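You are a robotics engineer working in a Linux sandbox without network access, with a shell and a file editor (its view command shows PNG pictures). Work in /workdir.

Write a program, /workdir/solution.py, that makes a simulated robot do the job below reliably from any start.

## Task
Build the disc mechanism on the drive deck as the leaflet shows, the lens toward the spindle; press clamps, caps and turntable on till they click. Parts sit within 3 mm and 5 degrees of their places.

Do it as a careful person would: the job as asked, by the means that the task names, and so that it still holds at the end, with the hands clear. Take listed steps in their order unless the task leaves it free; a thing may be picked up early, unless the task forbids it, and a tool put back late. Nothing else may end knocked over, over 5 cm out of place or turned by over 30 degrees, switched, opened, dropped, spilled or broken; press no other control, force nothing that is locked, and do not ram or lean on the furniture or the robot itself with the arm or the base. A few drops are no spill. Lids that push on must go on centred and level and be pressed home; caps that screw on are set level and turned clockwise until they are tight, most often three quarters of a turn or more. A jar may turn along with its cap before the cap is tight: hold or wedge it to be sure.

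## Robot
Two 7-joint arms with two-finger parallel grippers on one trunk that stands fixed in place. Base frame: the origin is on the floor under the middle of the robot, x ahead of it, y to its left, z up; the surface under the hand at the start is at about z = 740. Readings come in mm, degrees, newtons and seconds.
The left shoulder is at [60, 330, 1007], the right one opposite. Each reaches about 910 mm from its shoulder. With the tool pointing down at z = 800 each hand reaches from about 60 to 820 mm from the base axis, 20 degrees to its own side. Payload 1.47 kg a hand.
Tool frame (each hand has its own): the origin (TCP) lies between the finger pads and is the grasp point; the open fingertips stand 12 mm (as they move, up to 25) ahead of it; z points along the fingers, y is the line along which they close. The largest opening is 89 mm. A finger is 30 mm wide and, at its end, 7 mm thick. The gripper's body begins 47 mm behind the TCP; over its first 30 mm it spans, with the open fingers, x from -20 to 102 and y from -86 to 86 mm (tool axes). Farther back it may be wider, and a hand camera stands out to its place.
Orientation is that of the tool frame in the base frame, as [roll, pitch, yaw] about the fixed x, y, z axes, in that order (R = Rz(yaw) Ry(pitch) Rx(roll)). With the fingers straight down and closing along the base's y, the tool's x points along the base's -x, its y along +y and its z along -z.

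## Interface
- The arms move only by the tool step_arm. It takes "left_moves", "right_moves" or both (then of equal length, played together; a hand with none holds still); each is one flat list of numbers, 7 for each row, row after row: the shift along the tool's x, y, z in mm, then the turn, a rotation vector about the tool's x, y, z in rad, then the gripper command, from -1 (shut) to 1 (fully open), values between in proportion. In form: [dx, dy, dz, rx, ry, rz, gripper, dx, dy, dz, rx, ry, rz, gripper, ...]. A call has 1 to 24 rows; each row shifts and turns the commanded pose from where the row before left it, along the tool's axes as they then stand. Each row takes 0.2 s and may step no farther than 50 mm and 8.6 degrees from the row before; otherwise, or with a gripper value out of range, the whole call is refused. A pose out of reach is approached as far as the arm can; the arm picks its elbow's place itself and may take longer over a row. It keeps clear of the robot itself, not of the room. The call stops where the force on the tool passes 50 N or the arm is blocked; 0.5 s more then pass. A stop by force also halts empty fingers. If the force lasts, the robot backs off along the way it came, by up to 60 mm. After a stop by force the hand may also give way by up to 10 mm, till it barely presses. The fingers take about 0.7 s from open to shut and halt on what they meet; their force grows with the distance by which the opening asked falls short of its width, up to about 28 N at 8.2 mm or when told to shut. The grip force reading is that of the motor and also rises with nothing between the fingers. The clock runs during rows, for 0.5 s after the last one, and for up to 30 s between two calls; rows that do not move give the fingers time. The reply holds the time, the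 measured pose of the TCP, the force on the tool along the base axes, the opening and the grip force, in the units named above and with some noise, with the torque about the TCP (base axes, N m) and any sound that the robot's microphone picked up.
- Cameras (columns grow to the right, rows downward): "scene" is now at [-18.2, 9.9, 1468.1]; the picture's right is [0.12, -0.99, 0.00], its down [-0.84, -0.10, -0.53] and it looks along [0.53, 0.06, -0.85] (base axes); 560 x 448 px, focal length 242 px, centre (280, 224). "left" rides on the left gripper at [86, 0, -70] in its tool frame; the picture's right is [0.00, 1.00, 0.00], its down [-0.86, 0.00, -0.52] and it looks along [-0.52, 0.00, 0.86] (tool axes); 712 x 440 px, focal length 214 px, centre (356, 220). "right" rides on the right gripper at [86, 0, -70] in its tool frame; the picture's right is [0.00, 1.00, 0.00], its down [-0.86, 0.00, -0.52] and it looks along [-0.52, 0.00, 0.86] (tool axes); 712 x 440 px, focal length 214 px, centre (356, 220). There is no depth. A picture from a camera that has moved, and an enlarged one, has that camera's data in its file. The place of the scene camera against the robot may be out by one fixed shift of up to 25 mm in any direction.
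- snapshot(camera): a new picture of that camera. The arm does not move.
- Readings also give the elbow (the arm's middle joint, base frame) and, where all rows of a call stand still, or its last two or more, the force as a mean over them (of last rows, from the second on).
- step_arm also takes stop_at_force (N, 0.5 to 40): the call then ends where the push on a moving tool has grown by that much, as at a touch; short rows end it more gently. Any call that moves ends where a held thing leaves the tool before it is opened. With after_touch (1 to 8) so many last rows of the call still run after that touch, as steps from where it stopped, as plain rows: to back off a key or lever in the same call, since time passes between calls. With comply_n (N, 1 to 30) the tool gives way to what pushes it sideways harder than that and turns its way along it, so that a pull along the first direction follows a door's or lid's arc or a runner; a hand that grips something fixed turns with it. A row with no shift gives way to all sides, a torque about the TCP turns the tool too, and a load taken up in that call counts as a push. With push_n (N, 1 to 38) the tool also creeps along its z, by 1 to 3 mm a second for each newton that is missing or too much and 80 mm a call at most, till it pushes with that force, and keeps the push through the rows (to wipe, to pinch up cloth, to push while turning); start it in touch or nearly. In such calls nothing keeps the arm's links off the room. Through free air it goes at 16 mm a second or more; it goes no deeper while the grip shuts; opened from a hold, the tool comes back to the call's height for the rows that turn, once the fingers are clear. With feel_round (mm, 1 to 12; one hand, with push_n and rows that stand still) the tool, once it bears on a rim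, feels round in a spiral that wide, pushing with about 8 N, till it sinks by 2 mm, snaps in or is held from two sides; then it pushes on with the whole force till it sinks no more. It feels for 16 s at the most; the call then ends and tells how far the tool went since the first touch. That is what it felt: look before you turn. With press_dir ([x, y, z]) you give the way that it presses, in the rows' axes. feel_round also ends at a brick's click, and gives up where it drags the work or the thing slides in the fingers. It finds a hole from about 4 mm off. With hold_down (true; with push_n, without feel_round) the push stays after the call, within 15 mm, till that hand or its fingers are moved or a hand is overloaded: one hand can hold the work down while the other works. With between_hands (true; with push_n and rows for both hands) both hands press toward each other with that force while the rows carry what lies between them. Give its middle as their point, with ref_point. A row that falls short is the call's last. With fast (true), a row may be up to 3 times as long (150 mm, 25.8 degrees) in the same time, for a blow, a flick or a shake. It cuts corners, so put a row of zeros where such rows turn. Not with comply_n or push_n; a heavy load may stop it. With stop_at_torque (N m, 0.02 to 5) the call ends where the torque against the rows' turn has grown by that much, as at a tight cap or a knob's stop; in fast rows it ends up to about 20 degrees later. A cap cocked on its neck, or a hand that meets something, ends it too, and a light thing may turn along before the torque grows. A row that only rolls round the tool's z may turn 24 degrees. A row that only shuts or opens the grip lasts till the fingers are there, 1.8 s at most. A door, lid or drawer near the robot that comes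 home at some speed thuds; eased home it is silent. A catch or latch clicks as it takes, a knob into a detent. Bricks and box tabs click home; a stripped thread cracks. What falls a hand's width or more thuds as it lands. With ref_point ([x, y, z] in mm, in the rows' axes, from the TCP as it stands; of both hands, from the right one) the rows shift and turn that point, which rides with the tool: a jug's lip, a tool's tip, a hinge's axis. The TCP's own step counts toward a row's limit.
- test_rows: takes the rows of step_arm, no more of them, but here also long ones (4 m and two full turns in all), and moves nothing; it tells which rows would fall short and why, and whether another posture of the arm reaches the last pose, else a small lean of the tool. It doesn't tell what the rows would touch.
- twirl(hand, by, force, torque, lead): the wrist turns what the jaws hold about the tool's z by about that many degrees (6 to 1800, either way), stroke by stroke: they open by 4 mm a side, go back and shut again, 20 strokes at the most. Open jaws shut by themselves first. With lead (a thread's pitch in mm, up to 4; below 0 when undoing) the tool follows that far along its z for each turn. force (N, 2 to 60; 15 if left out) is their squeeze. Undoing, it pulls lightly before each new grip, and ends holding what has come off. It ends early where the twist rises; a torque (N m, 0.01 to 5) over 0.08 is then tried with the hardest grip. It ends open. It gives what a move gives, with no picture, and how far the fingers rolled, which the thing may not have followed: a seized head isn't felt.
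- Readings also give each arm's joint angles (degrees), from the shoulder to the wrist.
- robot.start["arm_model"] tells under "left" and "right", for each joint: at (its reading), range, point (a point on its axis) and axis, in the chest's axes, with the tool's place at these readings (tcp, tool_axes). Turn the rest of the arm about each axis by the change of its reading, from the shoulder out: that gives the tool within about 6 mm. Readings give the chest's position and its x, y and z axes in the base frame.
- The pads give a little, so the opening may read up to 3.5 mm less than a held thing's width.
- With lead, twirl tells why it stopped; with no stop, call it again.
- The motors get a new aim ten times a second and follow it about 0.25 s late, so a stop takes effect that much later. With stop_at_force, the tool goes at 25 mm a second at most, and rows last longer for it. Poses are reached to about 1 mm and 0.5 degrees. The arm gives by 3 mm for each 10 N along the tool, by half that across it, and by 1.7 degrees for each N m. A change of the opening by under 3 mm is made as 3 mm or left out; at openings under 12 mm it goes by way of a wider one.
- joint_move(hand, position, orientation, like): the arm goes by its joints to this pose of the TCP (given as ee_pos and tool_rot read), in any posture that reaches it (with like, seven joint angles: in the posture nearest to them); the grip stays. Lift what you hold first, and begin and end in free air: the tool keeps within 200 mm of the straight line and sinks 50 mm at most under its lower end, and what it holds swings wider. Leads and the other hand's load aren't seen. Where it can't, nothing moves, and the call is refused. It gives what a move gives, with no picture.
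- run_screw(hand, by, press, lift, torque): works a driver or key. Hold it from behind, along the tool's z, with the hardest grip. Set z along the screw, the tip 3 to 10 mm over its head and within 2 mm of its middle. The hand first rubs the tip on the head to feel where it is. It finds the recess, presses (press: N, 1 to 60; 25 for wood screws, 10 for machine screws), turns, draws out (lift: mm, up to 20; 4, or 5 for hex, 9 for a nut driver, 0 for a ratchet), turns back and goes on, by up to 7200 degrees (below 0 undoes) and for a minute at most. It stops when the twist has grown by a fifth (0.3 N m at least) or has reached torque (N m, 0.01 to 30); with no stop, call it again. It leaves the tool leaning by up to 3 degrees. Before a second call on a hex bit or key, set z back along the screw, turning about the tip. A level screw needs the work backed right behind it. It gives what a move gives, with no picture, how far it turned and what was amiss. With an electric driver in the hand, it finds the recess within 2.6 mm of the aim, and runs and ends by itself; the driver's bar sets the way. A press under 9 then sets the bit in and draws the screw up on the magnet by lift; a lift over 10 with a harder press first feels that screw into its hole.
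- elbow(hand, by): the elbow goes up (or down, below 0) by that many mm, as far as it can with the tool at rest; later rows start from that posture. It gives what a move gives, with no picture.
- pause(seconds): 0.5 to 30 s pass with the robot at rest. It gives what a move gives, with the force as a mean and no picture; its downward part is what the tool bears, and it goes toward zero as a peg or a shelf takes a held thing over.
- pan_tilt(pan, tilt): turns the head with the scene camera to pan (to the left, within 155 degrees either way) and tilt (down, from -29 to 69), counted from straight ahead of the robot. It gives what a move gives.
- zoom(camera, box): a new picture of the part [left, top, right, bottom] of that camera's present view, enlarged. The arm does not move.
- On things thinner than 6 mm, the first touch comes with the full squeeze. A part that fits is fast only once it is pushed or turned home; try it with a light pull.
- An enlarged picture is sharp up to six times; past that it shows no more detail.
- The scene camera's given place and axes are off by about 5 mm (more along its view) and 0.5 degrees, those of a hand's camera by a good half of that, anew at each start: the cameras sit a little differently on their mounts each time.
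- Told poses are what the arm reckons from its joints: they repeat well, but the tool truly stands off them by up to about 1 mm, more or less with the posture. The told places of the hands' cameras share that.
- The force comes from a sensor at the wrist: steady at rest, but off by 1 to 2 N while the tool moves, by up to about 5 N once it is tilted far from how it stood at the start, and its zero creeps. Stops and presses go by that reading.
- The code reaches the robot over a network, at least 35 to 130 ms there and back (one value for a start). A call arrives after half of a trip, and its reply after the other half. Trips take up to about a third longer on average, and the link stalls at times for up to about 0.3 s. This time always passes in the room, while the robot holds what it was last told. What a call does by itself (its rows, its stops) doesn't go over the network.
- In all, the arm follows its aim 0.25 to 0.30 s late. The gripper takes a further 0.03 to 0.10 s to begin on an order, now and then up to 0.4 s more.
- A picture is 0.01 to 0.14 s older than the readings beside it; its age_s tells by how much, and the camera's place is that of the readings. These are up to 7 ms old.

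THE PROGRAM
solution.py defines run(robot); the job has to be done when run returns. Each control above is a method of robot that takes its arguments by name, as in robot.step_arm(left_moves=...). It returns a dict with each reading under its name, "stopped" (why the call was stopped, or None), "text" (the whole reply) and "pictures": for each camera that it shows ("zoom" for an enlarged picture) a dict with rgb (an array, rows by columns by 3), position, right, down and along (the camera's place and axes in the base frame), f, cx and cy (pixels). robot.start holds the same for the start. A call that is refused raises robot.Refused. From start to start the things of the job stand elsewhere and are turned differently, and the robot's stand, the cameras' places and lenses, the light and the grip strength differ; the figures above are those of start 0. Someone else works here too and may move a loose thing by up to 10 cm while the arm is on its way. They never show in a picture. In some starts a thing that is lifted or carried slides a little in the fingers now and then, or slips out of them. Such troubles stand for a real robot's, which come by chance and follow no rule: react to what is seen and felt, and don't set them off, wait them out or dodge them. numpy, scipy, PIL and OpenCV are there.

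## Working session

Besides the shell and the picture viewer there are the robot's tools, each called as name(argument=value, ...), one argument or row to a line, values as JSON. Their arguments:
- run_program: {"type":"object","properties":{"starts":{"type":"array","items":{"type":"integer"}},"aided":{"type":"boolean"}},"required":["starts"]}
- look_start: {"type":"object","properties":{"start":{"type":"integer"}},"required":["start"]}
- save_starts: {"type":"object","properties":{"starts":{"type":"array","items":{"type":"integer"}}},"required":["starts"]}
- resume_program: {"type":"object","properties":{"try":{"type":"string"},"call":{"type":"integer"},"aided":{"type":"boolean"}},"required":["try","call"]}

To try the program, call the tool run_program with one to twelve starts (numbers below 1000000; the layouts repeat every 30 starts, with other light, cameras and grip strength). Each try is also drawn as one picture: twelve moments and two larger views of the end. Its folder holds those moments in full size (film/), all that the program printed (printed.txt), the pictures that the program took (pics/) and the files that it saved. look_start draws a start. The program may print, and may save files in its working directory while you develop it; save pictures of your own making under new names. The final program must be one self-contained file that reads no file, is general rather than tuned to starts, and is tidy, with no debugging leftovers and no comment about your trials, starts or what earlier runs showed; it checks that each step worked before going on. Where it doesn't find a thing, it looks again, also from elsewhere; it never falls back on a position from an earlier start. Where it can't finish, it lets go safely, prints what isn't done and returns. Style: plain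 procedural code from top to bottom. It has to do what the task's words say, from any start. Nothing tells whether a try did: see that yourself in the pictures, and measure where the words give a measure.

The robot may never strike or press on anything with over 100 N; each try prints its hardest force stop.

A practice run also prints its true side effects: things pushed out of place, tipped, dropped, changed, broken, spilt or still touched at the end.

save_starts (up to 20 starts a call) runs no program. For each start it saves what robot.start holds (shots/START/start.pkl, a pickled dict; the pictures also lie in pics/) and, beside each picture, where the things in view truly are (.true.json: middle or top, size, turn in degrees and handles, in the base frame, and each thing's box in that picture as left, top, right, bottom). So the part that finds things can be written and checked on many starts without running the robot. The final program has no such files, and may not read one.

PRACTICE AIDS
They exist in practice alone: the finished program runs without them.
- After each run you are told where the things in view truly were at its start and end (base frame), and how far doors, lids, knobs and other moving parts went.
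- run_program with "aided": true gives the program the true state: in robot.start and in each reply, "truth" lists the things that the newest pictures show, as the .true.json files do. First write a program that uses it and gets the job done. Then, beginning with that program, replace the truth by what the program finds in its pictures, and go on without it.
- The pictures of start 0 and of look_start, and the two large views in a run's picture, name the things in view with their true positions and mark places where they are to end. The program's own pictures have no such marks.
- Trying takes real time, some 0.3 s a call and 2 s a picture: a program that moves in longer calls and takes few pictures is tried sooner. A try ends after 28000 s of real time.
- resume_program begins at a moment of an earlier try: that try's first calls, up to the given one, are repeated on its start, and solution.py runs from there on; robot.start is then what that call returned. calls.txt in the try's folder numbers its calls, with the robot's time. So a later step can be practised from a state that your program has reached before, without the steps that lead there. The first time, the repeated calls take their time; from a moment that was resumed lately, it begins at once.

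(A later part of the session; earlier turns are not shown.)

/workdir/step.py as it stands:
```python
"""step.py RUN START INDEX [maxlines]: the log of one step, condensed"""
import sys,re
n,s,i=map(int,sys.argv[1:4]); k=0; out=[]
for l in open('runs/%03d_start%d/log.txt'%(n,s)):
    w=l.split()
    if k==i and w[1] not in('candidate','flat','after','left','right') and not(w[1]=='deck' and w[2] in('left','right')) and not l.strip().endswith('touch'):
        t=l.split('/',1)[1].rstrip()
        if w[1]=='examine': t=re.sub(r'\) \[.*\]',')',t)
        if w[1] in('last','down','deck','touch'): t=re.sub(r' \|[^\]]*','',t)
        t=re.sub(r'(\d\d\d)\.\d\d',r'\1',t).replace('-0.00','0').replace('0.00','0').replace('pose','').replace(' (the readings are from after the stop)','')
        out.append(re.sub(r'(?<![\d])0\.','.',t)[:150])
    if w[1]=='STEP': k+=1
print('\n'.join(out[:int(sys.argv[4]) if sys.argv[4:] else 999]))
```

View /workdir/runs/047_start22/film.png

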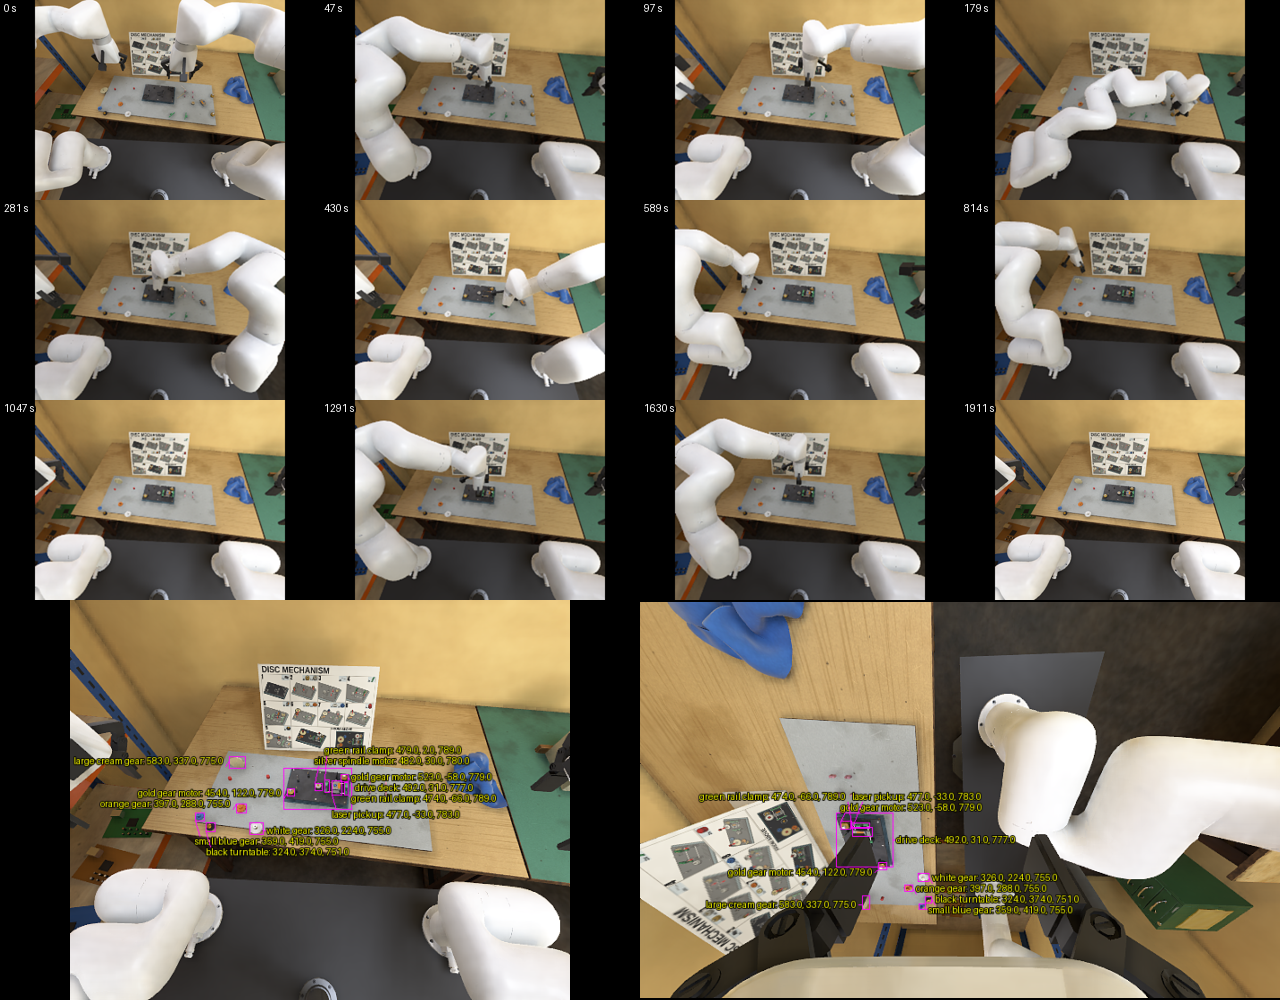

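View /workdir/runs/047_start27/film.png

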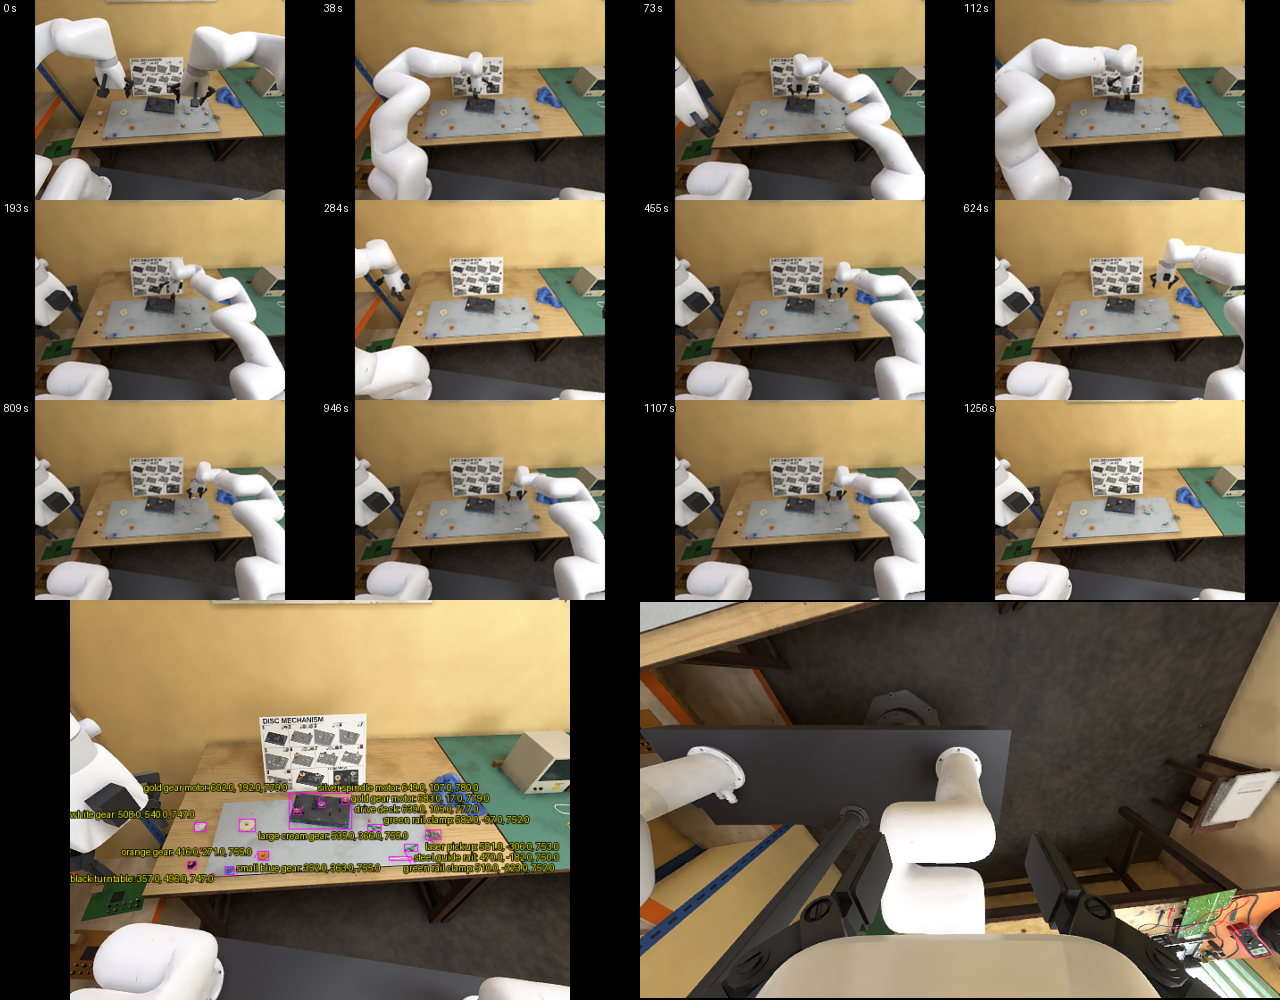

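```bash
cd /workdir && python3 build.py dev && cat src/h_plan.py && sed -n 1,140p src/c_models.py
```

```text
# ---------------------------------------------------------------- choosing grips

def finger_room(tool, gaps, but):
    """The room that the fingers have at these openings, at the pose and on the way in to it."""
    points = np.vstack([finger_points(gap) for gap in gaps])
    points = place(tool, np.vstack([points, *[finger_points(max(gaps))[::2] - back * Z for back in (14, 30)]]))
    return room_for(points, things(but), 6), over_ground(points)


def strain(hand, tool, but):
    """How awkward the pose is for the arm; inf where it has no room or cannot reach."""
    if not within_reach(hand, tool, but) or not within_reach(hand, raised(tool @ shift(z=-25), 30), but):
        return np.inf
    joints = posture(hand, tool)
    return abs(joints[6]) / 150 + abs(joints[4]) / 40 + max(0, 55 - joints[3]) / 8


def over_origin(height, width, aside, pitch):
    """The tool over the origin, moved aside and pitched about its lower corner, which is at this height."""
    corner = -15 * np.sign(pitch)
    return shift(aside, 0, height) @ DOWN @ shift(x=corner) @ turn(Y, pitch) @ shift(-corner, 0, -tip_ahead(width))


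def upright_grips(kind):
    """The grips from above, each with the tool's pose in the part's frame; pitched ones reach nearer and farther."""
    upright, step = (turn(Y, -90), 3) if kind == 'rail' else (np.eye(4), 5)
    grips = []
    for rank, (width, height, yaws) in enumerate(HOLDS[kind]):
        ways = [(aside, 0) for aside in (np.arange(2.5, 44, 2.5) if width == RAIL_WIDTH else (4, 7.5, 11.5))]
        if rank == 0 and kind != 'rail':
            ways += [(8, -10), (10, -20)]
        ways = [(0, 0)] + [(side * aside, side * pitch) for aside, pitch in ways for side in (-1, 1)]
        grips += [SimpleNamespace(tool=upright @ turn(Z, degrees) @ over_origin(height, width, aside, pitch),
                                  width=width, cost=abs(aside) / 3 + abs(pitch) / 5 + step * rank)
                  for degrees in yaws for aside, pitch in ways]
    return grips


def crossings(kind, frame):
    """Where fingers can close across a part that lies anyhow: direction, width and height along its axis."""
    if kind == 'rail':
        found = [(frame[:3, 2], RAIL_LENGTH, 0)]
    elif kind == 'clamp':
        found = [(frame[:3, 1], 50, 2), (frame[:3, 1], 12, 9), (frame[:3, 2], 14, 7), (frame[:3, 0], 9, 5)]
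    elif kind == 'pickup':
        found = [(frame[:3, 0], 28, 9), (frame[:3, 1], 52, 10)]
    else:
        widest, hold = max(SHAPES[kind].cones, key=lambda cone: cone[2] + cone[4]), HOLDS[kind][0]
        places = [(2 * widest[2], (widest[3] + widest[5]) / 2)]
        if hold[0] < 2 * widest[2]:
            places.append((hold[0], hold[1] + 5))
        on_end = abs(frame[2, 2]) > 0.99
        across = frame[:3, 0] if on_end else unit(np.cross(frame[:3, 2], Z))
        found = [(turn(frame[:3, 2], degrees)[:3, :3] @ across, *spot)
                 for degrees in (range(0, 180, 30) if on_end else (0, -20, 20)) for spot in places]
        if kind in ('cap', 'gear motor'):
            found.append((frame[:3, 2], round(SHAPES[kind].high[2]), SHAPES[kind].middle[2]))
    return [(side * across, width, height)
            for across, width, height in found for side in (-1, 1) if abs(across[2]) < 0.5]


def deepest(tool, width, obstacles, margin):
    """How far, up to 7 mm, the fingers can go on from this pose and stay this much over the ground."""
    fingers, depth = np.vstack([finger_points(width)[::3], finger_points(width + 5)]), 7
    while depth > 0:
        points = place(tool @ shift(z=depth), fingers)
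        lack = -over_ground(points - margin * Z)
        lack = lack if lack > 0 else 1 - room_for(place(tool @ shift(z=depth), finger_points(width + 5)), obstacles, 2)
        if lack <= 0:
            break
        depth -= max(lack, 0.3)
    return depth


def righting_grips(part, frame):
    """Grips across a part that leans or lies on its side or head, such that tilting the tool stands it up."""
    kind, grips = part.kind, []
    obstacles = [(SHAPES[kind], frame)] + things(part)
    for across, width, height in crossings(kind, frame):
        forward = unit(np.cross(across, -Z))
        above = pose(place(frame, height * Z), np.column_stack([forward, across, np.cross(forward, across)]))
        for pitch, aside in [(0, 13.8), (0, -13.8), (15, 11.5), *product((0, -15, -30), (11.5, 8, 0, -8, -11.5))]:
            tool = above @ turn(Y, pitch) @ shift(aside, 0, -tip_ahead(width))
            depth = deepest(tool, width, obstacles, 0.3 if kind == 'rail' else 1.2)
            if depth > (1 if kind == 'rail' else 2):
                grip = SimpleNamespace(tool=inverse(frame) @ tool @ shift(z=depth), width=width)
                grip.cost = (setting_down(kind, inverse(grip.tool), width)[0] + 4 / depth
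                             + (abs(aside) / 8 if kind != 'clamp' else 20 / width) + 4 * (abs(aside) > 12))
                grips.append(grip)
    return grips


def setting_down(kind, held, width):
    """How to set down a part that is held in this pose, as nearly upright as the hand can tilt without dropping it.

    Gives the cost of the tilt and drop that are left, and the tool's pose over a spot at the origin.
    """
    points, found = place(held, SHAPES[kind].points), []
    for pitch in range(-30, 61, 5):
        tool = DOWN @ turn(Y, pitch)
        up = tool[2, :3]
        lowest_finger, lowest_part = (finger_points(width) @ up).min(), (points @ up).min()
        tilt = abs(angle(held[:3, 2], up) - 90 * (kind == 'rail'))
        found.append((tilt / 5 + 1.5 * max(0, lowest_part - lowest_finger) + abs(pitch) / 200,
                      shift(*-middle_of(kind, tool @ held)[:2], -min(lowest_finger, lowest_part)) @ tool))
    return min(found, key=lambda entry: entry[0])


def seat_poses(kind, seat):
    """All the poses in which the part is home, in the deck's frame."""
    yaws = {'pickup': [0], 'rail': [0, 180], 'clamp': [0, 180]}.get(kind, ALL_ROUND)
    return [pose(seat[:3, 3]) @ turn(Z, degrees) @ pose(axes=seat[:3, :3]) for degrees in yaws]


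def release_pose(home, width):
    """Where the part is let go: fingers on a rail's ends have to stay over the stops of its grooves."""
    return raised(home, 4.2 if width == RAIL_LENGTH else 0)


def release_gap(width):
    return max(width + 5, LEAST_GAP)


def drop_gap(width):
    return min(width + 12, FULL_GAP)


def best_seating(hand, part, seat, grip):
    """The cost of setting the part in with this grip, and the part's pose on the deck for that."""
    found = []
    for home in seat_poses(part.kind, seat):
        key = (hand, *(home @ grip.tool)[:3].round(2).ravel())
        if key not in cell.seatings:
            tool = cell.deck @ release_pose(home, grip.width) @ grip.tool
            room = finger_room(tool, (grip.width, release_gap(grip.width)), part)[0]
            ease = room + 5 * (grip.width == RAIL_LENGTH)
            cell.seatings[key] = 6 / ease + strain(hand, tool, part) if room > 0.4 else np.inf
        found.append((cell.seatings[key], home))
    return min(found, key=lambda entry: entry[0])


def best_taking(hand, part, tool, width):
    """The cost of taking the part with the tool in this pose, and the opening to come down with."""
    found = []
    for spare in (12, 8, 5):
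        opening = min(max(width + spare, LEAST_GAP), FULL_GAP)
        room, height = finger_room(tool, (width, opening), part)
        if room > 0.8 and height > {RAIL_WIDTH: -0.9, RAIL_LENGTH: -0.2}.get(width, 0.3):
            found.append((8 / room + (16 / spare if width > 4 else spare / 4), opening))
    if not found:
        return np.inf, None
    return min(found)[0] + strain(hand, tool, part), min(found)[1]


def past_trouble(part, hand, tool):
    """The cost that earlier failures lay on this hand, and on grips that are turned or as deep as this one."""
    return sum(1.5 + 3 * (angle(tool[:3, 1], failed[:3, 1]) < 25) + 1.2 * (abs(tool[2, 3] - failed[2, 3]) < 1.2)
               for by, failed in part.failed if by == hand)


def choose_grip(part, frame, seat):
    """The best way to take the part from this pose: straight to its seat, or else to set it down better first."""
    upright = [grip for grip in upright_grips(part.kind) if (frame @ grip.tool)[2, 2] < -0.75]
    best = SimpleNamespace(cost=np.inf)
    for direct in (True, False) if seat is not None else (False,):
        detour = 0 if direct else 12
        grips = upright + ([] if direct or best.cost < detour else righting_grips(part, frame))
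        for grip, hand in product(sorted(grips, key=lambda grip: grip.cost), HANDS):
            tool = frame @ grip.tool
            cost = detour + grip.cost + cell.arms[hand].parked + past_trouble(part, hand, tool)
            if cost + 3.5 > best.cost or np.linalg.norm(from_shoulder(hand, tool[:3, 3])[:2]) > 820:
                continue
            seating, home = best_seating(hand, part, seat, grip) if direct else (1, None)
            if cost + seating + 2.5 >= best.cost:
                continue
            taking, opening = best_taking(hand, part, tool, grip.width)
            if cost + seating + taking < best.cost:
                best = SimpleNamespace(cost=cost + seating + taking, hand=hand, tool=grip.tool, width=grip.width,
                                       opening=opening, home=home)
    return best if best.cost < np.inf else None


def free_spots(hand, part, held, width):
    """Tool poses, with their strain, that set the part down on the mat: best near, with room and far from the edge."""
    over_spot, tried = setting_down(part.kind, held, width)[1], []
    grid = np.mgrid[-130:131:10, -350:351:10, 0:1].reshape(3, -1).T
    spots, risk = place(cell.mat, grid), 3 * np.maximum(-50 - grid[:, 0], 0)
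    room = np.min([distances(model, place(inverse(frame), spots + 5 * Z)) for model, frame in things(part)], axis=0)
    for index in np.argsort(np.linalg.norm(spots - part.frame[:3, 3], axis=1) - 10 * np.minimum(room, 60) + risk):
        spot = spots[index]
        if room[index] > SHAPES[part.kind].radius + 6 and all(np.linalg.norm(spot - before) > 35 for before in tried):
            tried.append(spot)
            tools = [pose(spot) @ turn(Z, degrees) @ over_spot for degrees in ALL_ROUND]
            rated = [(strain(hand, tool, part), tool) for tool in tools
                     if finger_room(tool, (width, drop_gap(width)), part)[0] > 4]
            rated = sorted((entry for entry in rated if entry[0] < np.inf), key=lambda entry: entry[0])
            while rated:
                yield rated[0]
                rated = [entry for entry in rated if angle(entry[1][:3, 1], rated[0][1][:3, 1]) > 80]


def best_spots(hand, part, held, width, seat):
    """Poses of the tool that set the part down such that it is well taken again, the best first."""
    found, onward = [], {}
    for cost, tool in free_spots(hand, part, held, width):
        frame = landed(part.kind, tool @ held)
        key = tuple(frame[:3, 0 if part.kind in ('clamp', 'pickup') else 2:].round(1).ravel())
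        if key not in onward:
            onward[key] = choose_grip(part, frame, seat)
        if onward[key]:
            found.append((cost + onward[key].cost, tool))
        if len(found) > 2 and min(entry[0] for entry in found) < 12 + len(onward):
            break
    return [tool for _, tool in sorted(found, key=lambda entry: entry[0])]


def landed(kind, frame):
    """Where a part that is let go in this pose should come to lie."""
    axis = frame[:3, 2]
    resting = aligning(axis, axis * (Z if abs(axis[2]) > 0.7 else 1 - Z)) @ frame
    return set_on(SHAPES[kind], unrolled(kind, resting), middle_of(kind, frame), MAT_Z)


# ---------------------------------------------------------------- the things of the job

PINS = {'cream gear': (-72.0, 6.8, 58), 'orange gear': (-68.5, -37.7, 52),
        'white gear': (62.0, 38.0, 58), 'blue gear': (-38.0, 30.8, 52)}
SPINDLE_RING, MOTOR_RINGS = (2.0, -10.0), ((-88.0, -45.0), (86.8, 38.0))
SADDLES_X, RAILS_Y = (30.0, 98.0), (10.0, -30.0)
RAIL_WIDTH, RAIL_LENGTH = 4, 75
RAIL_ENDS = np.outer((-37, 37), Z)  # where its bright side ends


def deck_shape():
    solids = box(-111.7, 111.7, -71.7, 71.7, 0, 8) + box(-105.6, 105.6, -65.7, 65.7, 17.5, 19.9)
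    marks = []
    for at in ((98, -58), (0, -58), (0, 58), (-98, 58)):
        solids += lathe([(2.7, 20), (2.7, 20.7)], at=at)
    for x, y, top in PINS.values():
        solids += lathe([(4, 20), (4, 35.1), (2, 35.1), (2, top - 3.8), (0.8, top)], at=(x, y))
    for at in (SPINDLE_RING, *MOTOR_RINGS):
        solids += lathe([(14.8, 20), (14.8, 25.9)], at=at)
        marks.append((*at, 25.9, 13.5))
    for x, outward in zip(SADDLES_X, (-1, 1)):
        solids += box(x - 3.9, x + 3.9, -35.9, 15.9, 20, 29.7) + box(x - 3.9, x + 3.9, -22.9, 2.9, 29.7, 34)
        for y in (0, -20):
            solids += lathe([(1.8, 34), (1.8, 39.4), (0.7, 42)], at=(x, y))
        for y in RAILS_Y:
            solids += box(x - 4, x + 4, y + 3.6, y + 5.5, 29.7, 33.9) + box(x - 4, x + 4, y - 3.6, y - 5.5, 29.7, 33.9)
            solids += box(x + 5.2 * outward, x + 7 * outward, y - 5.6, y + 5.6, 29.7, 33.9)
    return shape(solids, marks, 2.0)


def sides(x, y, z, width):
    """The ends of a level rectangle's sides, each with the width of the line that it makes in a picture."""
    corners = [(x, y, z), (-x, y, z), (-x, -y, z), (x, -y, z)]
    return [(corners[index - 1], corner, width) for index, corner in enumerate(corners)]


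def gear_shape(radius, paint):
    solids = lathe([(radius - 0.8, 0), (radius - 0.8, 4), (6.45, 4), (6.45, 14.8)], paint)
    return shape(solids, [(0, 0, 14.8, 2.15), (0, 0, 4, radius + 0.7), (0, 0, 4.85, radius - 3.45)], 1.2)


MOTOR_BODY = [(11, 0), (12, 0.9), (12, 12.9), (11, 14)]
SHAPES = {
    'gear motor': shape(lathe(MOTOR_BODY, 'gold') + lathe([(5, 15.5), (5, 22)], 'steel'), (), 1.2),
    'spindle motor': shape(lathe(MOTOR_BODY, 'steel') + lathe([(3.4, 14), (3.4, 15.3)], 'gold')
                           + lathe([(1.5, 15.3), (1.5, 22.4), (0.6, 25)], 'steel'), (), 1.2),
    'rail': shape(lathe([(2, -37.5), (2, 37.5)]), (), 1.2),
    'clamp': shape(box(-4.5, 4.5, -25, 25, 0, 4, 'green') + box(-4.45, 4.45, -6, 6, 4, 13.6, 'green'),
                   [(0, y, z, 2.3) for y in (-10, 10) for z in (0, 4)], 1.2),
    'pickup': shape(box(-13.6, 13.6, -14.9, 14.9, 0, 18, 'steel') + box(-10, 10, -25.8, 25.8, 8.2, 11.9, 'steel')
                    + box(-10, 10, 23, 25.3, 4, 8.2, 'steel') + box(-10, 10, -23, -25.3, 4, 8.2, 'steel')
                    + box(4, 13, -11, 11, 18, 18.7, 'orange')
                    + lathe([(5.45, 18), (5.45, 18.5)], 'black', (-5, 0))
                    + lathe([(3.4, 18.5), (3.4, 19.3)], 'blue', (-5, 0)), (), 1.5),
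    'cream gear': gear_shape(28, 'cream'),
    'orange gear': gear_shape(16, 'orange'),
    'white gear': gear_shape(20, 'white'),
    'blue gear': gear_shape(13, 'blue'),
    'cap': shape(lathe([(6.5, 0), (6.5, 10.8), (5.5, 11.95)], 'red'), [(0, 0, 8.2, 6.5), (0, 0, 0, 2.2)], 0.9),
    'turntable': shape(lathe([(14, 0), (14, 2.35), (7, 2.35), (7, 10.2)], 'black')
                       + lathe([(7.2, 10.2), (7.2, 11.8), (5.5, 13.85)], 'gold'), (), 1.2),
}
MARK = {'gear motor': 'gold', 'clamp': 'green', 'pickup': 'orange', 'cream gear': 'cream', 'orange gear': 'orange',
        'blue gear': 'blue', 'cap': 'red', 'turntable': 'black'}
LEAST_SCORE = {'cap': 3, 'clamp': 3.5, 'blue gear': 5, 'cream gear': 3.4, 'turntable': 5, 'orange gear': 5.5,
               'gear motor': 4.5, 'pickup': 4.5, 'white gear': 4, 'spindle motor': 3.3, 'rail': 2.8}  # plainest first
UPRIGHT, UPSIDE_DOWN, ALL_ROUND = (np.eye(4), [0]), (turn(X, 180), [0]), range(0, 360, 15)
LIES = {kind: [UPRIGHT] for kind in SHAPES} | {  # attitudes, each with the yaws that differ
    'rail': [(turn(Y, 90), range(0, 180, 3))], 'clamp': [(turn(Y, 90), range(0, 360, 8))],
    'pickup': [(np.eye(4), range(0, 360, 8))], 'cap': [UPRIGHT, UPSIDE_DOWN]}
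RARELY_LIES = {
    'gear motor': [(turn(Y, 90), ALL_ROUND), (turn(Y, 128), ALL_ROUND), UPSIDE_DOWN],
    'spindle motor': [(turn(Y, 90), ALL_ROUND), (turn(Y, 134), ALL_ROUND)],
    'rail': [(turn(Y, 90 - slope), range(0, 360, 3)) for slope in (7, 12)],
    'clamp': [(turn(Y, degrees), range(0, 180, 8)) for degrees in (0, 180)],
    'pickup': [(turn(*tilt), range(0, 360, 10)) for tilt in ((X, 90), (X, 270), (Y, 90), (Y, 176), (Y, 270))],
    'cream gear': [UPSIDE_DOWN, (turn(Y, 154), ALL_ROUND)], 'white gear': [UPSIDE_DOWN, (turn(Y, 143), ALL_ROUND)],
    'orange gear': [UPSIDE_DOWN, (turn(Y, 134), ALL_ROUND)], 'blue gear': [UPSIDE_DOWN, (turn(Y, 124), ALL_ROUND)],
    'cap': [(turn(Y, 90), ALL_ROUND)], 'turntable': [UPSIDE_DOWN, (turn(Y, 123), ALL_ROUND)]}
HOLDS = {  # upright grips, the best first: the width, the fingertips' height over the part's origin, and the yaws
    'gear motor': [(24, 7.5, ALL_ROUND), (24, 10, ALL_ROUND)],
    'spindle motor': [(24, 7.5, ALL_ROUND), (24, 10, ALL_ROUND)],
    'rail': [(RAIL_WIDTH, -5, (0, 180)), (RAIL_WIDTH, -3.2, (0, 180)), (RAIL_LENGTH, -1.7, (90, 270)),
             (RAIL_WIDTH, -1.5, (0, 180))],
    'clamp': [(9, 5.5, (90, 270)), (9, 9.5, (90, 270))],
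    'pickup': [(30, 13, (0, 180)), (28, 9.5, (90, 270))],
    'cap': [(13, 2.5, ALL_ROUND), (13, 8.6, ALL_ROUND)],
    'turntable': [(14, 4, ALL_ROUND), (14, 8.8, ALL_ROUND)],
} | {gear: [(13, 6, ALL_ROUND), (13, 9.5, ALL_ROUND)] for gear in PINS}
STEPS = (  # the leaflet's order: the kind, its seat on the deck, and how far over its seat it first meets the deck
    [('gear motor', shift(*ring, 20), 6) for ring in MOTOR_RINGS] + [('spindle motor', shift(*SPINDLE_RING, 20), 6)]
    + [('rail', shift(64, y, 32.3) @ turn(Y, 90), 4) for y in RAILS_Y]
    + [('clamp', shift(x, -10, 34), 8) for x in SADDLES_X] + [('pickup', shift(64, -10, 26), 8)]
    + [(gear, shift(x, y, 35.4), top - 35.4) for gear, (x, y, top) in PINS.items()]
    + [('cap', shift(*PINS[gear][:2], 51), 7) for gear in ('cream gear', 'white gear')]
    + [('turntable', shift(*SPINDLE_RING, 36), 9)])
CLICKS = ('clamp', 'cap', 'turntable')
DECK = deck_shape()
DECK_TOP = shape(box(-105.6, 105.6, -65.7, 65.7, 0, 20), (), 50)  # counts as ground, which fingertips may touch
DECK_BODY = shape(box(-112, 112, -72, 72, 0, 8) + box(-106, 106, -66, 66, 8, 17) + DECK.solids[2:], (), 50)
DECK_BLOCK = shape(box(-113, 113, -73, 73, 0, 21), (), 50)
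BARE_SPOT = shift(-36, -30, 20.7)  # where fingertips have room to stand on the empty deck
DECK_LEVELS = (20, 26, 32, 39, 45, 51, 58)  # heights at which a stray part may lie on the deck
MAT = shape(box(-160, 160, -380, 380, -40, 0), (), 8)
MAT_TOP = shape(box(-160, 160, -380, 380, -0.2, 0), (), 8)
MAT_BLOCK = shape(box(-161, 161, -381, 381, -40, 0), (), 50)
TABLE_EDGE = ((-203, -700, -8), (-203, 700, -8), 12)
MAT_BORDERS = sides(160, 380, 0, 5) + sides(160, 380, -8, 5) + [TABLE_EDGE]
DECK_BORDERS = sides(105.6, 65.7, 19, 4) + sides(111, 71, 4, 3)
DECK_FOOT = sides(114.3, 74.3, 2, RAIL_WIDTH)
STANDS = shape([s for x in (30.5, 71.5) for y in (-182, -238) for s in box(x - 7, x + 7, y - 3, y + 3, 0, 13)])
LEAFLET = shape(box(0, 3, -210, 210, 0, 297), (), 8)
LEAFLET_BLOCK = shape(box(0, 130, -215, 215, 0, 297), (), 50)  # with the props behind it
LEAFLET_LEAN = 30
SURROUNDINGS = shape(  # in the mat's frame: the rack on the left, the wall, and the cloth and bench on the right
    box(-830, 90, 620, 1000, 578, 624) + box(-830, 90, 620, 1000, -748, 330) + box(40, 90, 620, 670, 330, 1050)
    + box(-830, -780, 620, 670, 330, 1050) + box(520, 700, -1000, 1000, -748, 1050)
    + box(70, 300, -680, -475, -8, 45) + box(25, 70, -680, -540, -8, 45) + box(-200, 500, -1300, -680, -8, 230), (), 40)


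def tip_ahead(gap):
    """How far the fingertips stand ahead of the TCP at this opening."""
    return 24.75 - 53 + np.sqrt(53 ** 2 - ((gap - 19) / 2) ** 2)


def finger_solids(gap):
    tip, solids = tip_ahead(gap), []
    for side in (-1, 1):
        inner = side * gap / 2
        solids += box(-15, 15, inner, inner + side * 7, tip - 40, tip)
        solids += box(-8, 8, inner + side * 7, inner + side * 12.5, tip - 40, tip - 7)
        solids += box(-14, 14, inner + side * 3, inner + side * 24, -50, tip - 36)
        solids += box(-7, 7, inner + side * 24, side * (0.35 * gap + 55), -75, tip - 52)
    return solids


HAND_BODY = (box(-27, 27, -53, 53, -100, -46) + box(-38, 38, -56, 53, -250, -100) + box(-58, -27, -17, 17, -123, -79))
HAND_CAMERA = box(74, 100, -16, 16, -100, -63) + box(100, 111, -16, 16, -95, -72) + box(30, 80, -7, 7, -128, -88)
```

run_program(
  starts=[22,27],
)

```text
start 22: the program ran to its end; ended at 1654 s after 948 calls; force stops 0; side effects: none; picture: runs/048_start22/film.png
truly, at the start (base frame, mm): drive deck middle [492.0, 31.0, 777.0], turned -95.0 degrees; silver spindle motor middle [425.0, -202.0, 760.0], turned -38.0 degrees; gold gear motor middle [346.0, -320.0, 759.0], turned 136.0 degrees; gold gear motor middle [492.0, -343.0, 759.0], turned 35.0 degrees; large cream gear middle [509.0, 436.0, 752.0], turned 5.0 degrees; white gear middle [326.0, 224.0, 755.0], turned -127.0 degrees; orange gear middle [397.0, 288.0, 755.0], turned 164.0 degrees; small blue gear middle [359.0, 419.0, 755.0], turned -176.0 degrees; steel guide rail middle [488.0, -125.0, 750.0], turned 132.0 degrees; steel guide rail middle [547.0, -153.0, 750.0], turned -144.0 degrees; laser pickup middle [431.0, -269.0, 757.0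], turned 118.0 degrees; red gear cap middle [533.0, 217.0, 754.0], turned -164.0 degrees; red gear cap middle [519.0, 355.0, 754.0], turned 28.0 degrees; green rail clamp middle [336.0, -56.0, 752.0], turned -134.0 degrees; green rail clamp middle [327.0, -151.0, 752.0], turned 73.0 degrees; black turntable middle [324.0, 374.0, 751.0], turned -35.0 degrees
truly, at the end (base frame, mm): drive deck middle [491.0, 31.0, 777.0], turned -95.0 degrees; silver spindle motor middle [481.0, 30.0, 780.0], turned 32.0 degrees; gold gear motor middle [453.0, 122.0, 779.0], turned 131.0 degrees; gold gear motor middle [522.0, -58.0, 779.0], turned 93.0 degrees; large cream gear middle [533.0, 338.0, 775.0], turned -92.0 degrees; white gear middle [326.0, 224.0, 755.0], turned -127.0 degrees; orange gear middle [397.0, 288.0, 755.0], turned 164.0 degrees; small blue gear middle [359.0, 419.0, 755.0], turned -176.0 degrees; laser pickup middle [477.0, -32.0, 783.0], turned -95.0 degrees; red gear cap middle [533.0, 217.0, 754.0], turned -164.0 degrees; red gear cap middle [518.0, 355.0, 754.0], turned 29.0 degrees; green rail clamp middle [474.0, -66.0, 789.0], turned -95.0 degrees; green rail clamp middle [479.0, 2.0, 789.0], turned -95.0 degrees; black turntable middle [324.0, 374.0, 751.0], turned -35.0 degrees
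Not fitted: cream gear, orange gear, white gear, blue gear, cap, cap, turntable

start 27: the program ran to its end; ended at 1304 s after 902 calls; force stops 0; side effects: none; picture: runs/048_start27/film.png
truly, at the start (base frame, mm): drive deck middle [639.0, 105.0, 777.0], turned 89.0 degrees; silver spindle motor middle [648.0, -222.0, 760.0], turned 46.0 degrees; gold gear motor middle [476.0, -69.0, 759.0], turned -142.0 degrees; gold gear motor middle [599.0, -239.0, 759.0], turned -107.0 degrees; large cream gear middle [535.0, 366.0, 755.0], turned 135.0 degrees; white gear middle [508.0, 540.0, 747.0], turned -130.0 degrees; orange gear middle [416.0, 271.0, 755.0], turned -19.0 degrees; small blue gear middle [352.0, 363.0, 755.0], turned 50.0 degrees; steel guide rail middle [469.0, -182.0, 750.0], turned 104.0 degrees; steel guide rail middle [740.0, -125.0, 750.0], turned -27.0 degrees; laser pickup middle [581.0, -306.0, 754.0], turned 6.0 degrees; red gear cap middle [325.0, 404.0, 754.0], turned -13.0 degrees; red gear cap middle [414.0, 487.0, 746.0], turned -128.0 degrees; green rail clamp middle [582.0, -97.0, 752.0], turned -2.0 degrees; green rail clamp middle [509.0, -223.0, 752.0], turned 27.0 degrees; black turntable middle [357.0, 496.0, 747.0], turned -58.0 degrees
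truly, at the end (base frame, mm): drive deck middle [639.0, 105.0, 777.0], turned 89.0 degrees; silver spindle motor middle [649.0, 106.0, 780.0], turned 29.0 degrees; gold gear motor middle [602.0, 192.0, 779.0], turned -38.0 degrees; gold gear motor middle [683.0, 17.0, 779.0], turned -33.0 degrees; large cream gear middle [535.0, 366.0, 755.0], turned 135.0 degrees; white gear middle [508.0, 540.0, 747.0], turned -130.0 degrees; orange gear middle [416.0, 271.0, 755.0], turned -19.0 degrees; small blue gear middle [352.0, 363.0, 755.0], turned 50.0 degrees; steel guide rail middle [470.0, -182.0, 750.0], turned 104.0 degrees; steel guide rail middle [734.0, -156.0, 750.0], turned -165.0 degrees; laser pickup middle [581.0, -306.0, 753.0], turned 6.0 degrees; red gear cap middle [325.0, 404.0, 754.0], turned -12.0 degrees; red gear cap middle [414.0, 487.0, 746.0], turned -128.0 degrees; green rail clamp middle [582.0, -97.0, 752.0], turned -2.0 degrees; green rail clamp middle [510.0, -223.0, 752.0], turned 27.0 degrees; black turntable middle [357.0, 496.0, 747.0], turned -58.0 degrees
Not fitted: rail, rail, clamp, clamp, pickup, cream gear, orange gear, white gear, blue gear, cap, cap, turntable
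```

```bash
cd /workdir && python3 step.py 48 22 8 45 | cut -c1-230; echo; python3 step.py 48 27 3 70 | cut -c1-230
```

```text
c462/k62 examine cream gear 5.41 .45 .80 ([509 436 751] z[.01 -.02 -1.00] h.0) 0
c462/k62 planned []
c462/k62 plan left 36.46 66.40 False ([509 436 767] z[-.24 -.44 -.87] h59.4)
c467/k62 last look .59 [.62 .36 -.01]
c471/k63 down [-.65 -.52 -.19] [-.60 -.50 0]
c473/k63 gripped 55.20 27.90 [-1.50 -.80 2.80] [-.65 -.12 .21 | -.11 .23 -.01]
c474/k63 set down ([559 334 777] z[.87 0 -.50] h-.0) [-.99 42.89 0 148 -.89 -71.09 -.20]
c478/k63 touch [-.02 .33 -.33] [-.60 -.30 .50]
c489/k64 examine cream gear -.93 .13 .45 ([567 331 763] z[-.01 .44 -.90] h-90.0) 0
c489/k64 examine cream gear 10.45 .64 .97 ([537 340 763] z[-.04 .03 -1.00] h-88.2) 1200
c494/k65 searched cream gear ([537 340 762] z[0 0 -1.00] h.0)
c500/k66 examine cream gear 6.38 .64 .88 ([537 340 763] z[-.03 .03 -1.00] h.0) 0
c500/k66 planned []
c500/k66 plan left 35.12 66.40 False ([545 340 775] z[-.50 .03 -.87] h.9)
c505/k66 last look .83 [-.11 0 -.01]
c510/k67 down [-.31 -.74 .10] [-.60 -.10 .30]
c512/k67 gripped 53.60 25.70 [-1.20 -.60 3.10] [.19 -.04 .30 | -.30 -.19 -.07]
c513/k67 set down ([513 338 784] z[.87 0 -.50] h-.0) [-2.22 41.42 0 156 -1.95 -77.87 -.70]
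c517/k67 touch [.09 -.18 -1.93] [-.40 -.20 .70]
c541/k70 lead .35 ([575 75.83 822] z[-.38 .22 -.90] h-30.0)
c572/k79 lead .35 ([575 75.83 822] z[-.38 .22 -.90] h-30.0)
c572/k79 searched cream gear ([575 75.83 822] z[-.38 .22 -.90] h-30.0)
c579/k80 examine cream gear -3.45 .20 0 ([588 62.27 764] z[-.37 -.09 -.92] h15.0) 0
c579/k80 examine cream gear .74 .24 0 ([569 14.69 771] z[-.98 .16 .07] h-112.2) 1200
c591/k83 lead -inf None
c621/k92 lead -.63 ([545 348 764] z[-.44 0 -.90] h-.0)
c621/k92 searched cream gear None
c637/k95 lead 1.14 ([344 41.12 748] z[0 0 1.00] h.0)
c667/k104 lead 1.14 ([344 41.12 748] z[0 0 1.00] h.0)
c667/k104 searched cream gear ([344 41.12 748] z[0 0 1.00] h.0)
c673/k105 examine cream gear -2.12 .05 .13 ([330 33.46 748] z[-.05 .01 1.00] h.0) 0
c673/k105 examine cream gear -.05 .22 .24 ([317 41.31 771] z[.82 -.08 -.56] h173.7) 1200
c685/k108 lead -inf None
c715/k117 lead -.70 ([321 -61.50 764] z[.11 .42 -.90] h-105.0)
c715/k117 searched cream gear None
c731/k120 lead 1.11 ([326 19.98 748] z[0 0 1.00] h.0)
c761/k129 lead 1.11 ([326 19.98 748] z[0 0 1.00] h.0)
c761/k129 searched cream gear ([326 19.98 748] z[0 0 1.00] h.0)
c767/k130 examine cream gear -.98 .23 .37 ([311 8.24 768] z[.86 -.08 -.50] h157.3) 0
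c767/k130 examine cream gear .04 .22 .39 ([313 9.75 772] z[.86 -.08 -.50] h177.6) 1200
c779/k133 lead -inf None
c809/k142 lead -1.55 ([547 333 748] z[0 0 1.00] h.0)
c809/k142 searched cream gear None
c825/k145 lead .35 ([325 15.80 748] z[0 0 1.00] h.0)
c855/k154 lead .35 ([325 15.80 748] z[0 0 1.00] h.0)

c267/k44 examine rail 6.16 .42 1.00 ([739 -125 748] z[-.89 .45 0] h153.4) 0
c267/k44 planned []
c267/k44 plan right 19.94 87 False ([739 -125 765] z[0 0 -1.00] h63.4)
c271/k44 last look .90 [0 -.22 0]
c276/k45 down [-.48 .48 -.12] [-.40 .10 .20]
c278/k45 bearing 1.20 [-.57 .21 -.95 | 0 0 .27]
c280/k45 gripped 75.10 27.20 [-1.80 1.00 7.10] [-.18 1.88 -.42 | .27 .54 .25]
c281/k45 set down ([732 -146 765] z[0 0 -1.00] h15.0) [15.27 61.10 0 56.61 0 62.29 .26]
c285/k45 touch [-.18 -.54 .01] [-.10 -.60 .20]
c294/k46 examine rail 6.74 .46 1.00 ([731 -147 748] z[-.28 .96 .02] h106.0) 0
c294/k46 planned []
c294/k46 plan right 18.68 87 False ([731 -147 765] z[0 0 -1.00] h16.3)
c297/k46 last look .88 [.52 -.28 0]
c302/k47 down [-.20 .04 .78] [0 -.20 .20]
c304/k47 bearing 2.00 [.04 .66 -.15 | -.03 .09 -.03]
c306/k47 gripped 75.10 27.20 [-1.80 -.70 6.70] [.70 2.44 -.02 | .06 -.19 .45]
c307/k47 set down ([734 -156 765] z[0 0 -1.00] h15.0) [14.45 60.91 0 56.97 0 62.13 -.56]
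c311/k47 touch [-.09 .16 .01] [-.10 -.20 .30]
c320/k48 examine rail 6.50 .48 1.00 ([732 -157 748] z[-.26 .97 .03] h105.0) 0
c320/k48 planned []
c320/k48 plan right 18.68 87 False ([733 -157 765] z[0 0 -1.00] h15.3)
c323/k48 last look .87 [.13 .13 0]
c328/k49 down [-.26 .63 .58] [0 -.10 -.20]
c332/k49 bearing 2.20 [-.23 -.70 -1.85 | 0 0 -.07]
c334/k49 gripped 75.10 25.60 [-.10 -1.40 9.00] [1.44 1.03 .08 | .08 -.29 .21]
c335/k49 set down ([734 -156 765] z[0 0 -1.00] h15.0) [14.45 60.91 0 56.97 0 62.13 -.56]
c339/k49 touch [-.29 -.34 .21] [-.20 -.20 .30]
c353/k50 examine rail 6.38 .49 1.00 ([732 -157 748] z[-.26 .97 .03] h104.9) 0
c353/k50 planned []
c353/k50 plan right 18.68 87 False ([733 -157 765] z[0 0 -1.00] h15.1)
c357/k50 last look .84 [0 -.22 0]
c362/k51 down [-.11 .47 -.32] [-.70 -.50 -.20]
c364/k51 bearing 1.00 [.03 .03 -.15 | -.07 -.12 -.04]
c366/k51 gripped 75.10 27.30 [1.00 -.30 5.40] [1.59 1.07 .08 | 0 0 -.09]
c367/k51 set down ([734 -156 765] z[0 0 -1.00] h15.0) [14.45 60.91 0 56.97 0 62.13 -.56]
c371/k51 touch [.11 .46 .21] [.10 -.10 .20]
c380/k52 examine rail 6.50 .47 1.00 ([733 -157 749] z[-.25 .97 .03] h104.7) 0
c380/k52 planned []
c380/k52 plan right 18.67 87 False ([733 -156 765] z[0 0 -1.00] h14.8)
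c383/k52 last look .89 [.28 -.12 0]
c387/k53 down [-.02 -.09 .08] [-.30 0 0]
c390/k53 bearing 1.70 [-.20 -.32 -1.17 | 0 0 -.02]
c392/k53 gripped 75.10 26.80 [.20 -1.00 7.10] [1.18 .21 .08 | .05 -.19 -.29]
c393/k53 set down ([734 -156 765] z[0 0 -1.00] h15.0) [14.45 60.91 0 56.97 0 62.13 -.56]
c397/k53 touch [.21 .16 .21] [.40 -.20 .40]
c406/k54 examine rail 6.85 .44 1.00 ([733 -156 748] z[-.26 .96 0] h-72.8) 0
c406/k54 planned []
c406/k54 plan right 18.68 87 False ([733 -156 765] z[0 0 -1.00] h15.1)
c409/k54 last look .87 [.28 -.46 0]
c414/k55 down [-.12 .05 -.02] [-.20 0 -.10]
c417/k55 bearing 2.20 [.38 -.12 -1.15 | -.09 -.03 .24]
c419/k55 gripped 75.10 26.60 [1.10 -.90 6.60] [1.48 .45 .28 | .13 -.48 -.15]
c420/k55 set down ([734 -156 765] z[0 0 -1.00] h15.0) [14.45 60.91 0 56.97 0 62.13 -.56]
c424/k55 touch [-.39 .26 .11] [.20 -.20 .60]
c433/k56 examine rail 6.64 .42 1.00 ([732 -156 749] z[-.26 .97 -.01] h-74.9) 0
c433/k56 planned []
c433/k56 plan right 18.68 87 False ([732 -155 765] z[0 0 -1.00] h15.1)
c436/k56 last look .91 [.28 -.10 0]
c441/k57 down [-.01 -.04 .48] [-.10 -.20 -.30]
c443/k57 bearing 1.00 [-.42 -.11 -.44 | .10 .03 .14]
c445/k57 gripped 75.10 27.20 [-.50 .50 6.60] [.89 .86 .18 | .05 -.19 .17]
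c446/k57 set down ([734 -156 765] z[0 0 -1.00] h15.0) [14.45 60.91 0 56.97 0 62.13 -.56]
c450/k57 touch [.01 -.04 .11] [.20 -.40 .40]
c464/k58 examine rail 6.66 .46 1.00 ([733 -156 748] z[-.28 .96 -.01] h-74.3) 0
c464/k58 planned []
c464/k58 plan right 18.68 87 False ([733 -156 765] z[0 0 -1.00] h15.9)
c468/k58 last look .86 [.59 -.71 0]
c473/k59 down [-.36 -.03 -.22] [.10 -.30 0]
c475/k59 bearing 1.90 [-.29 .17 -.85 | -.06 .19 -.20]
c477/k59 gripped 75.10 27.80 [.60 .30 6.90] [1.24 .77 -.02 | .17 -.58 .22]
```

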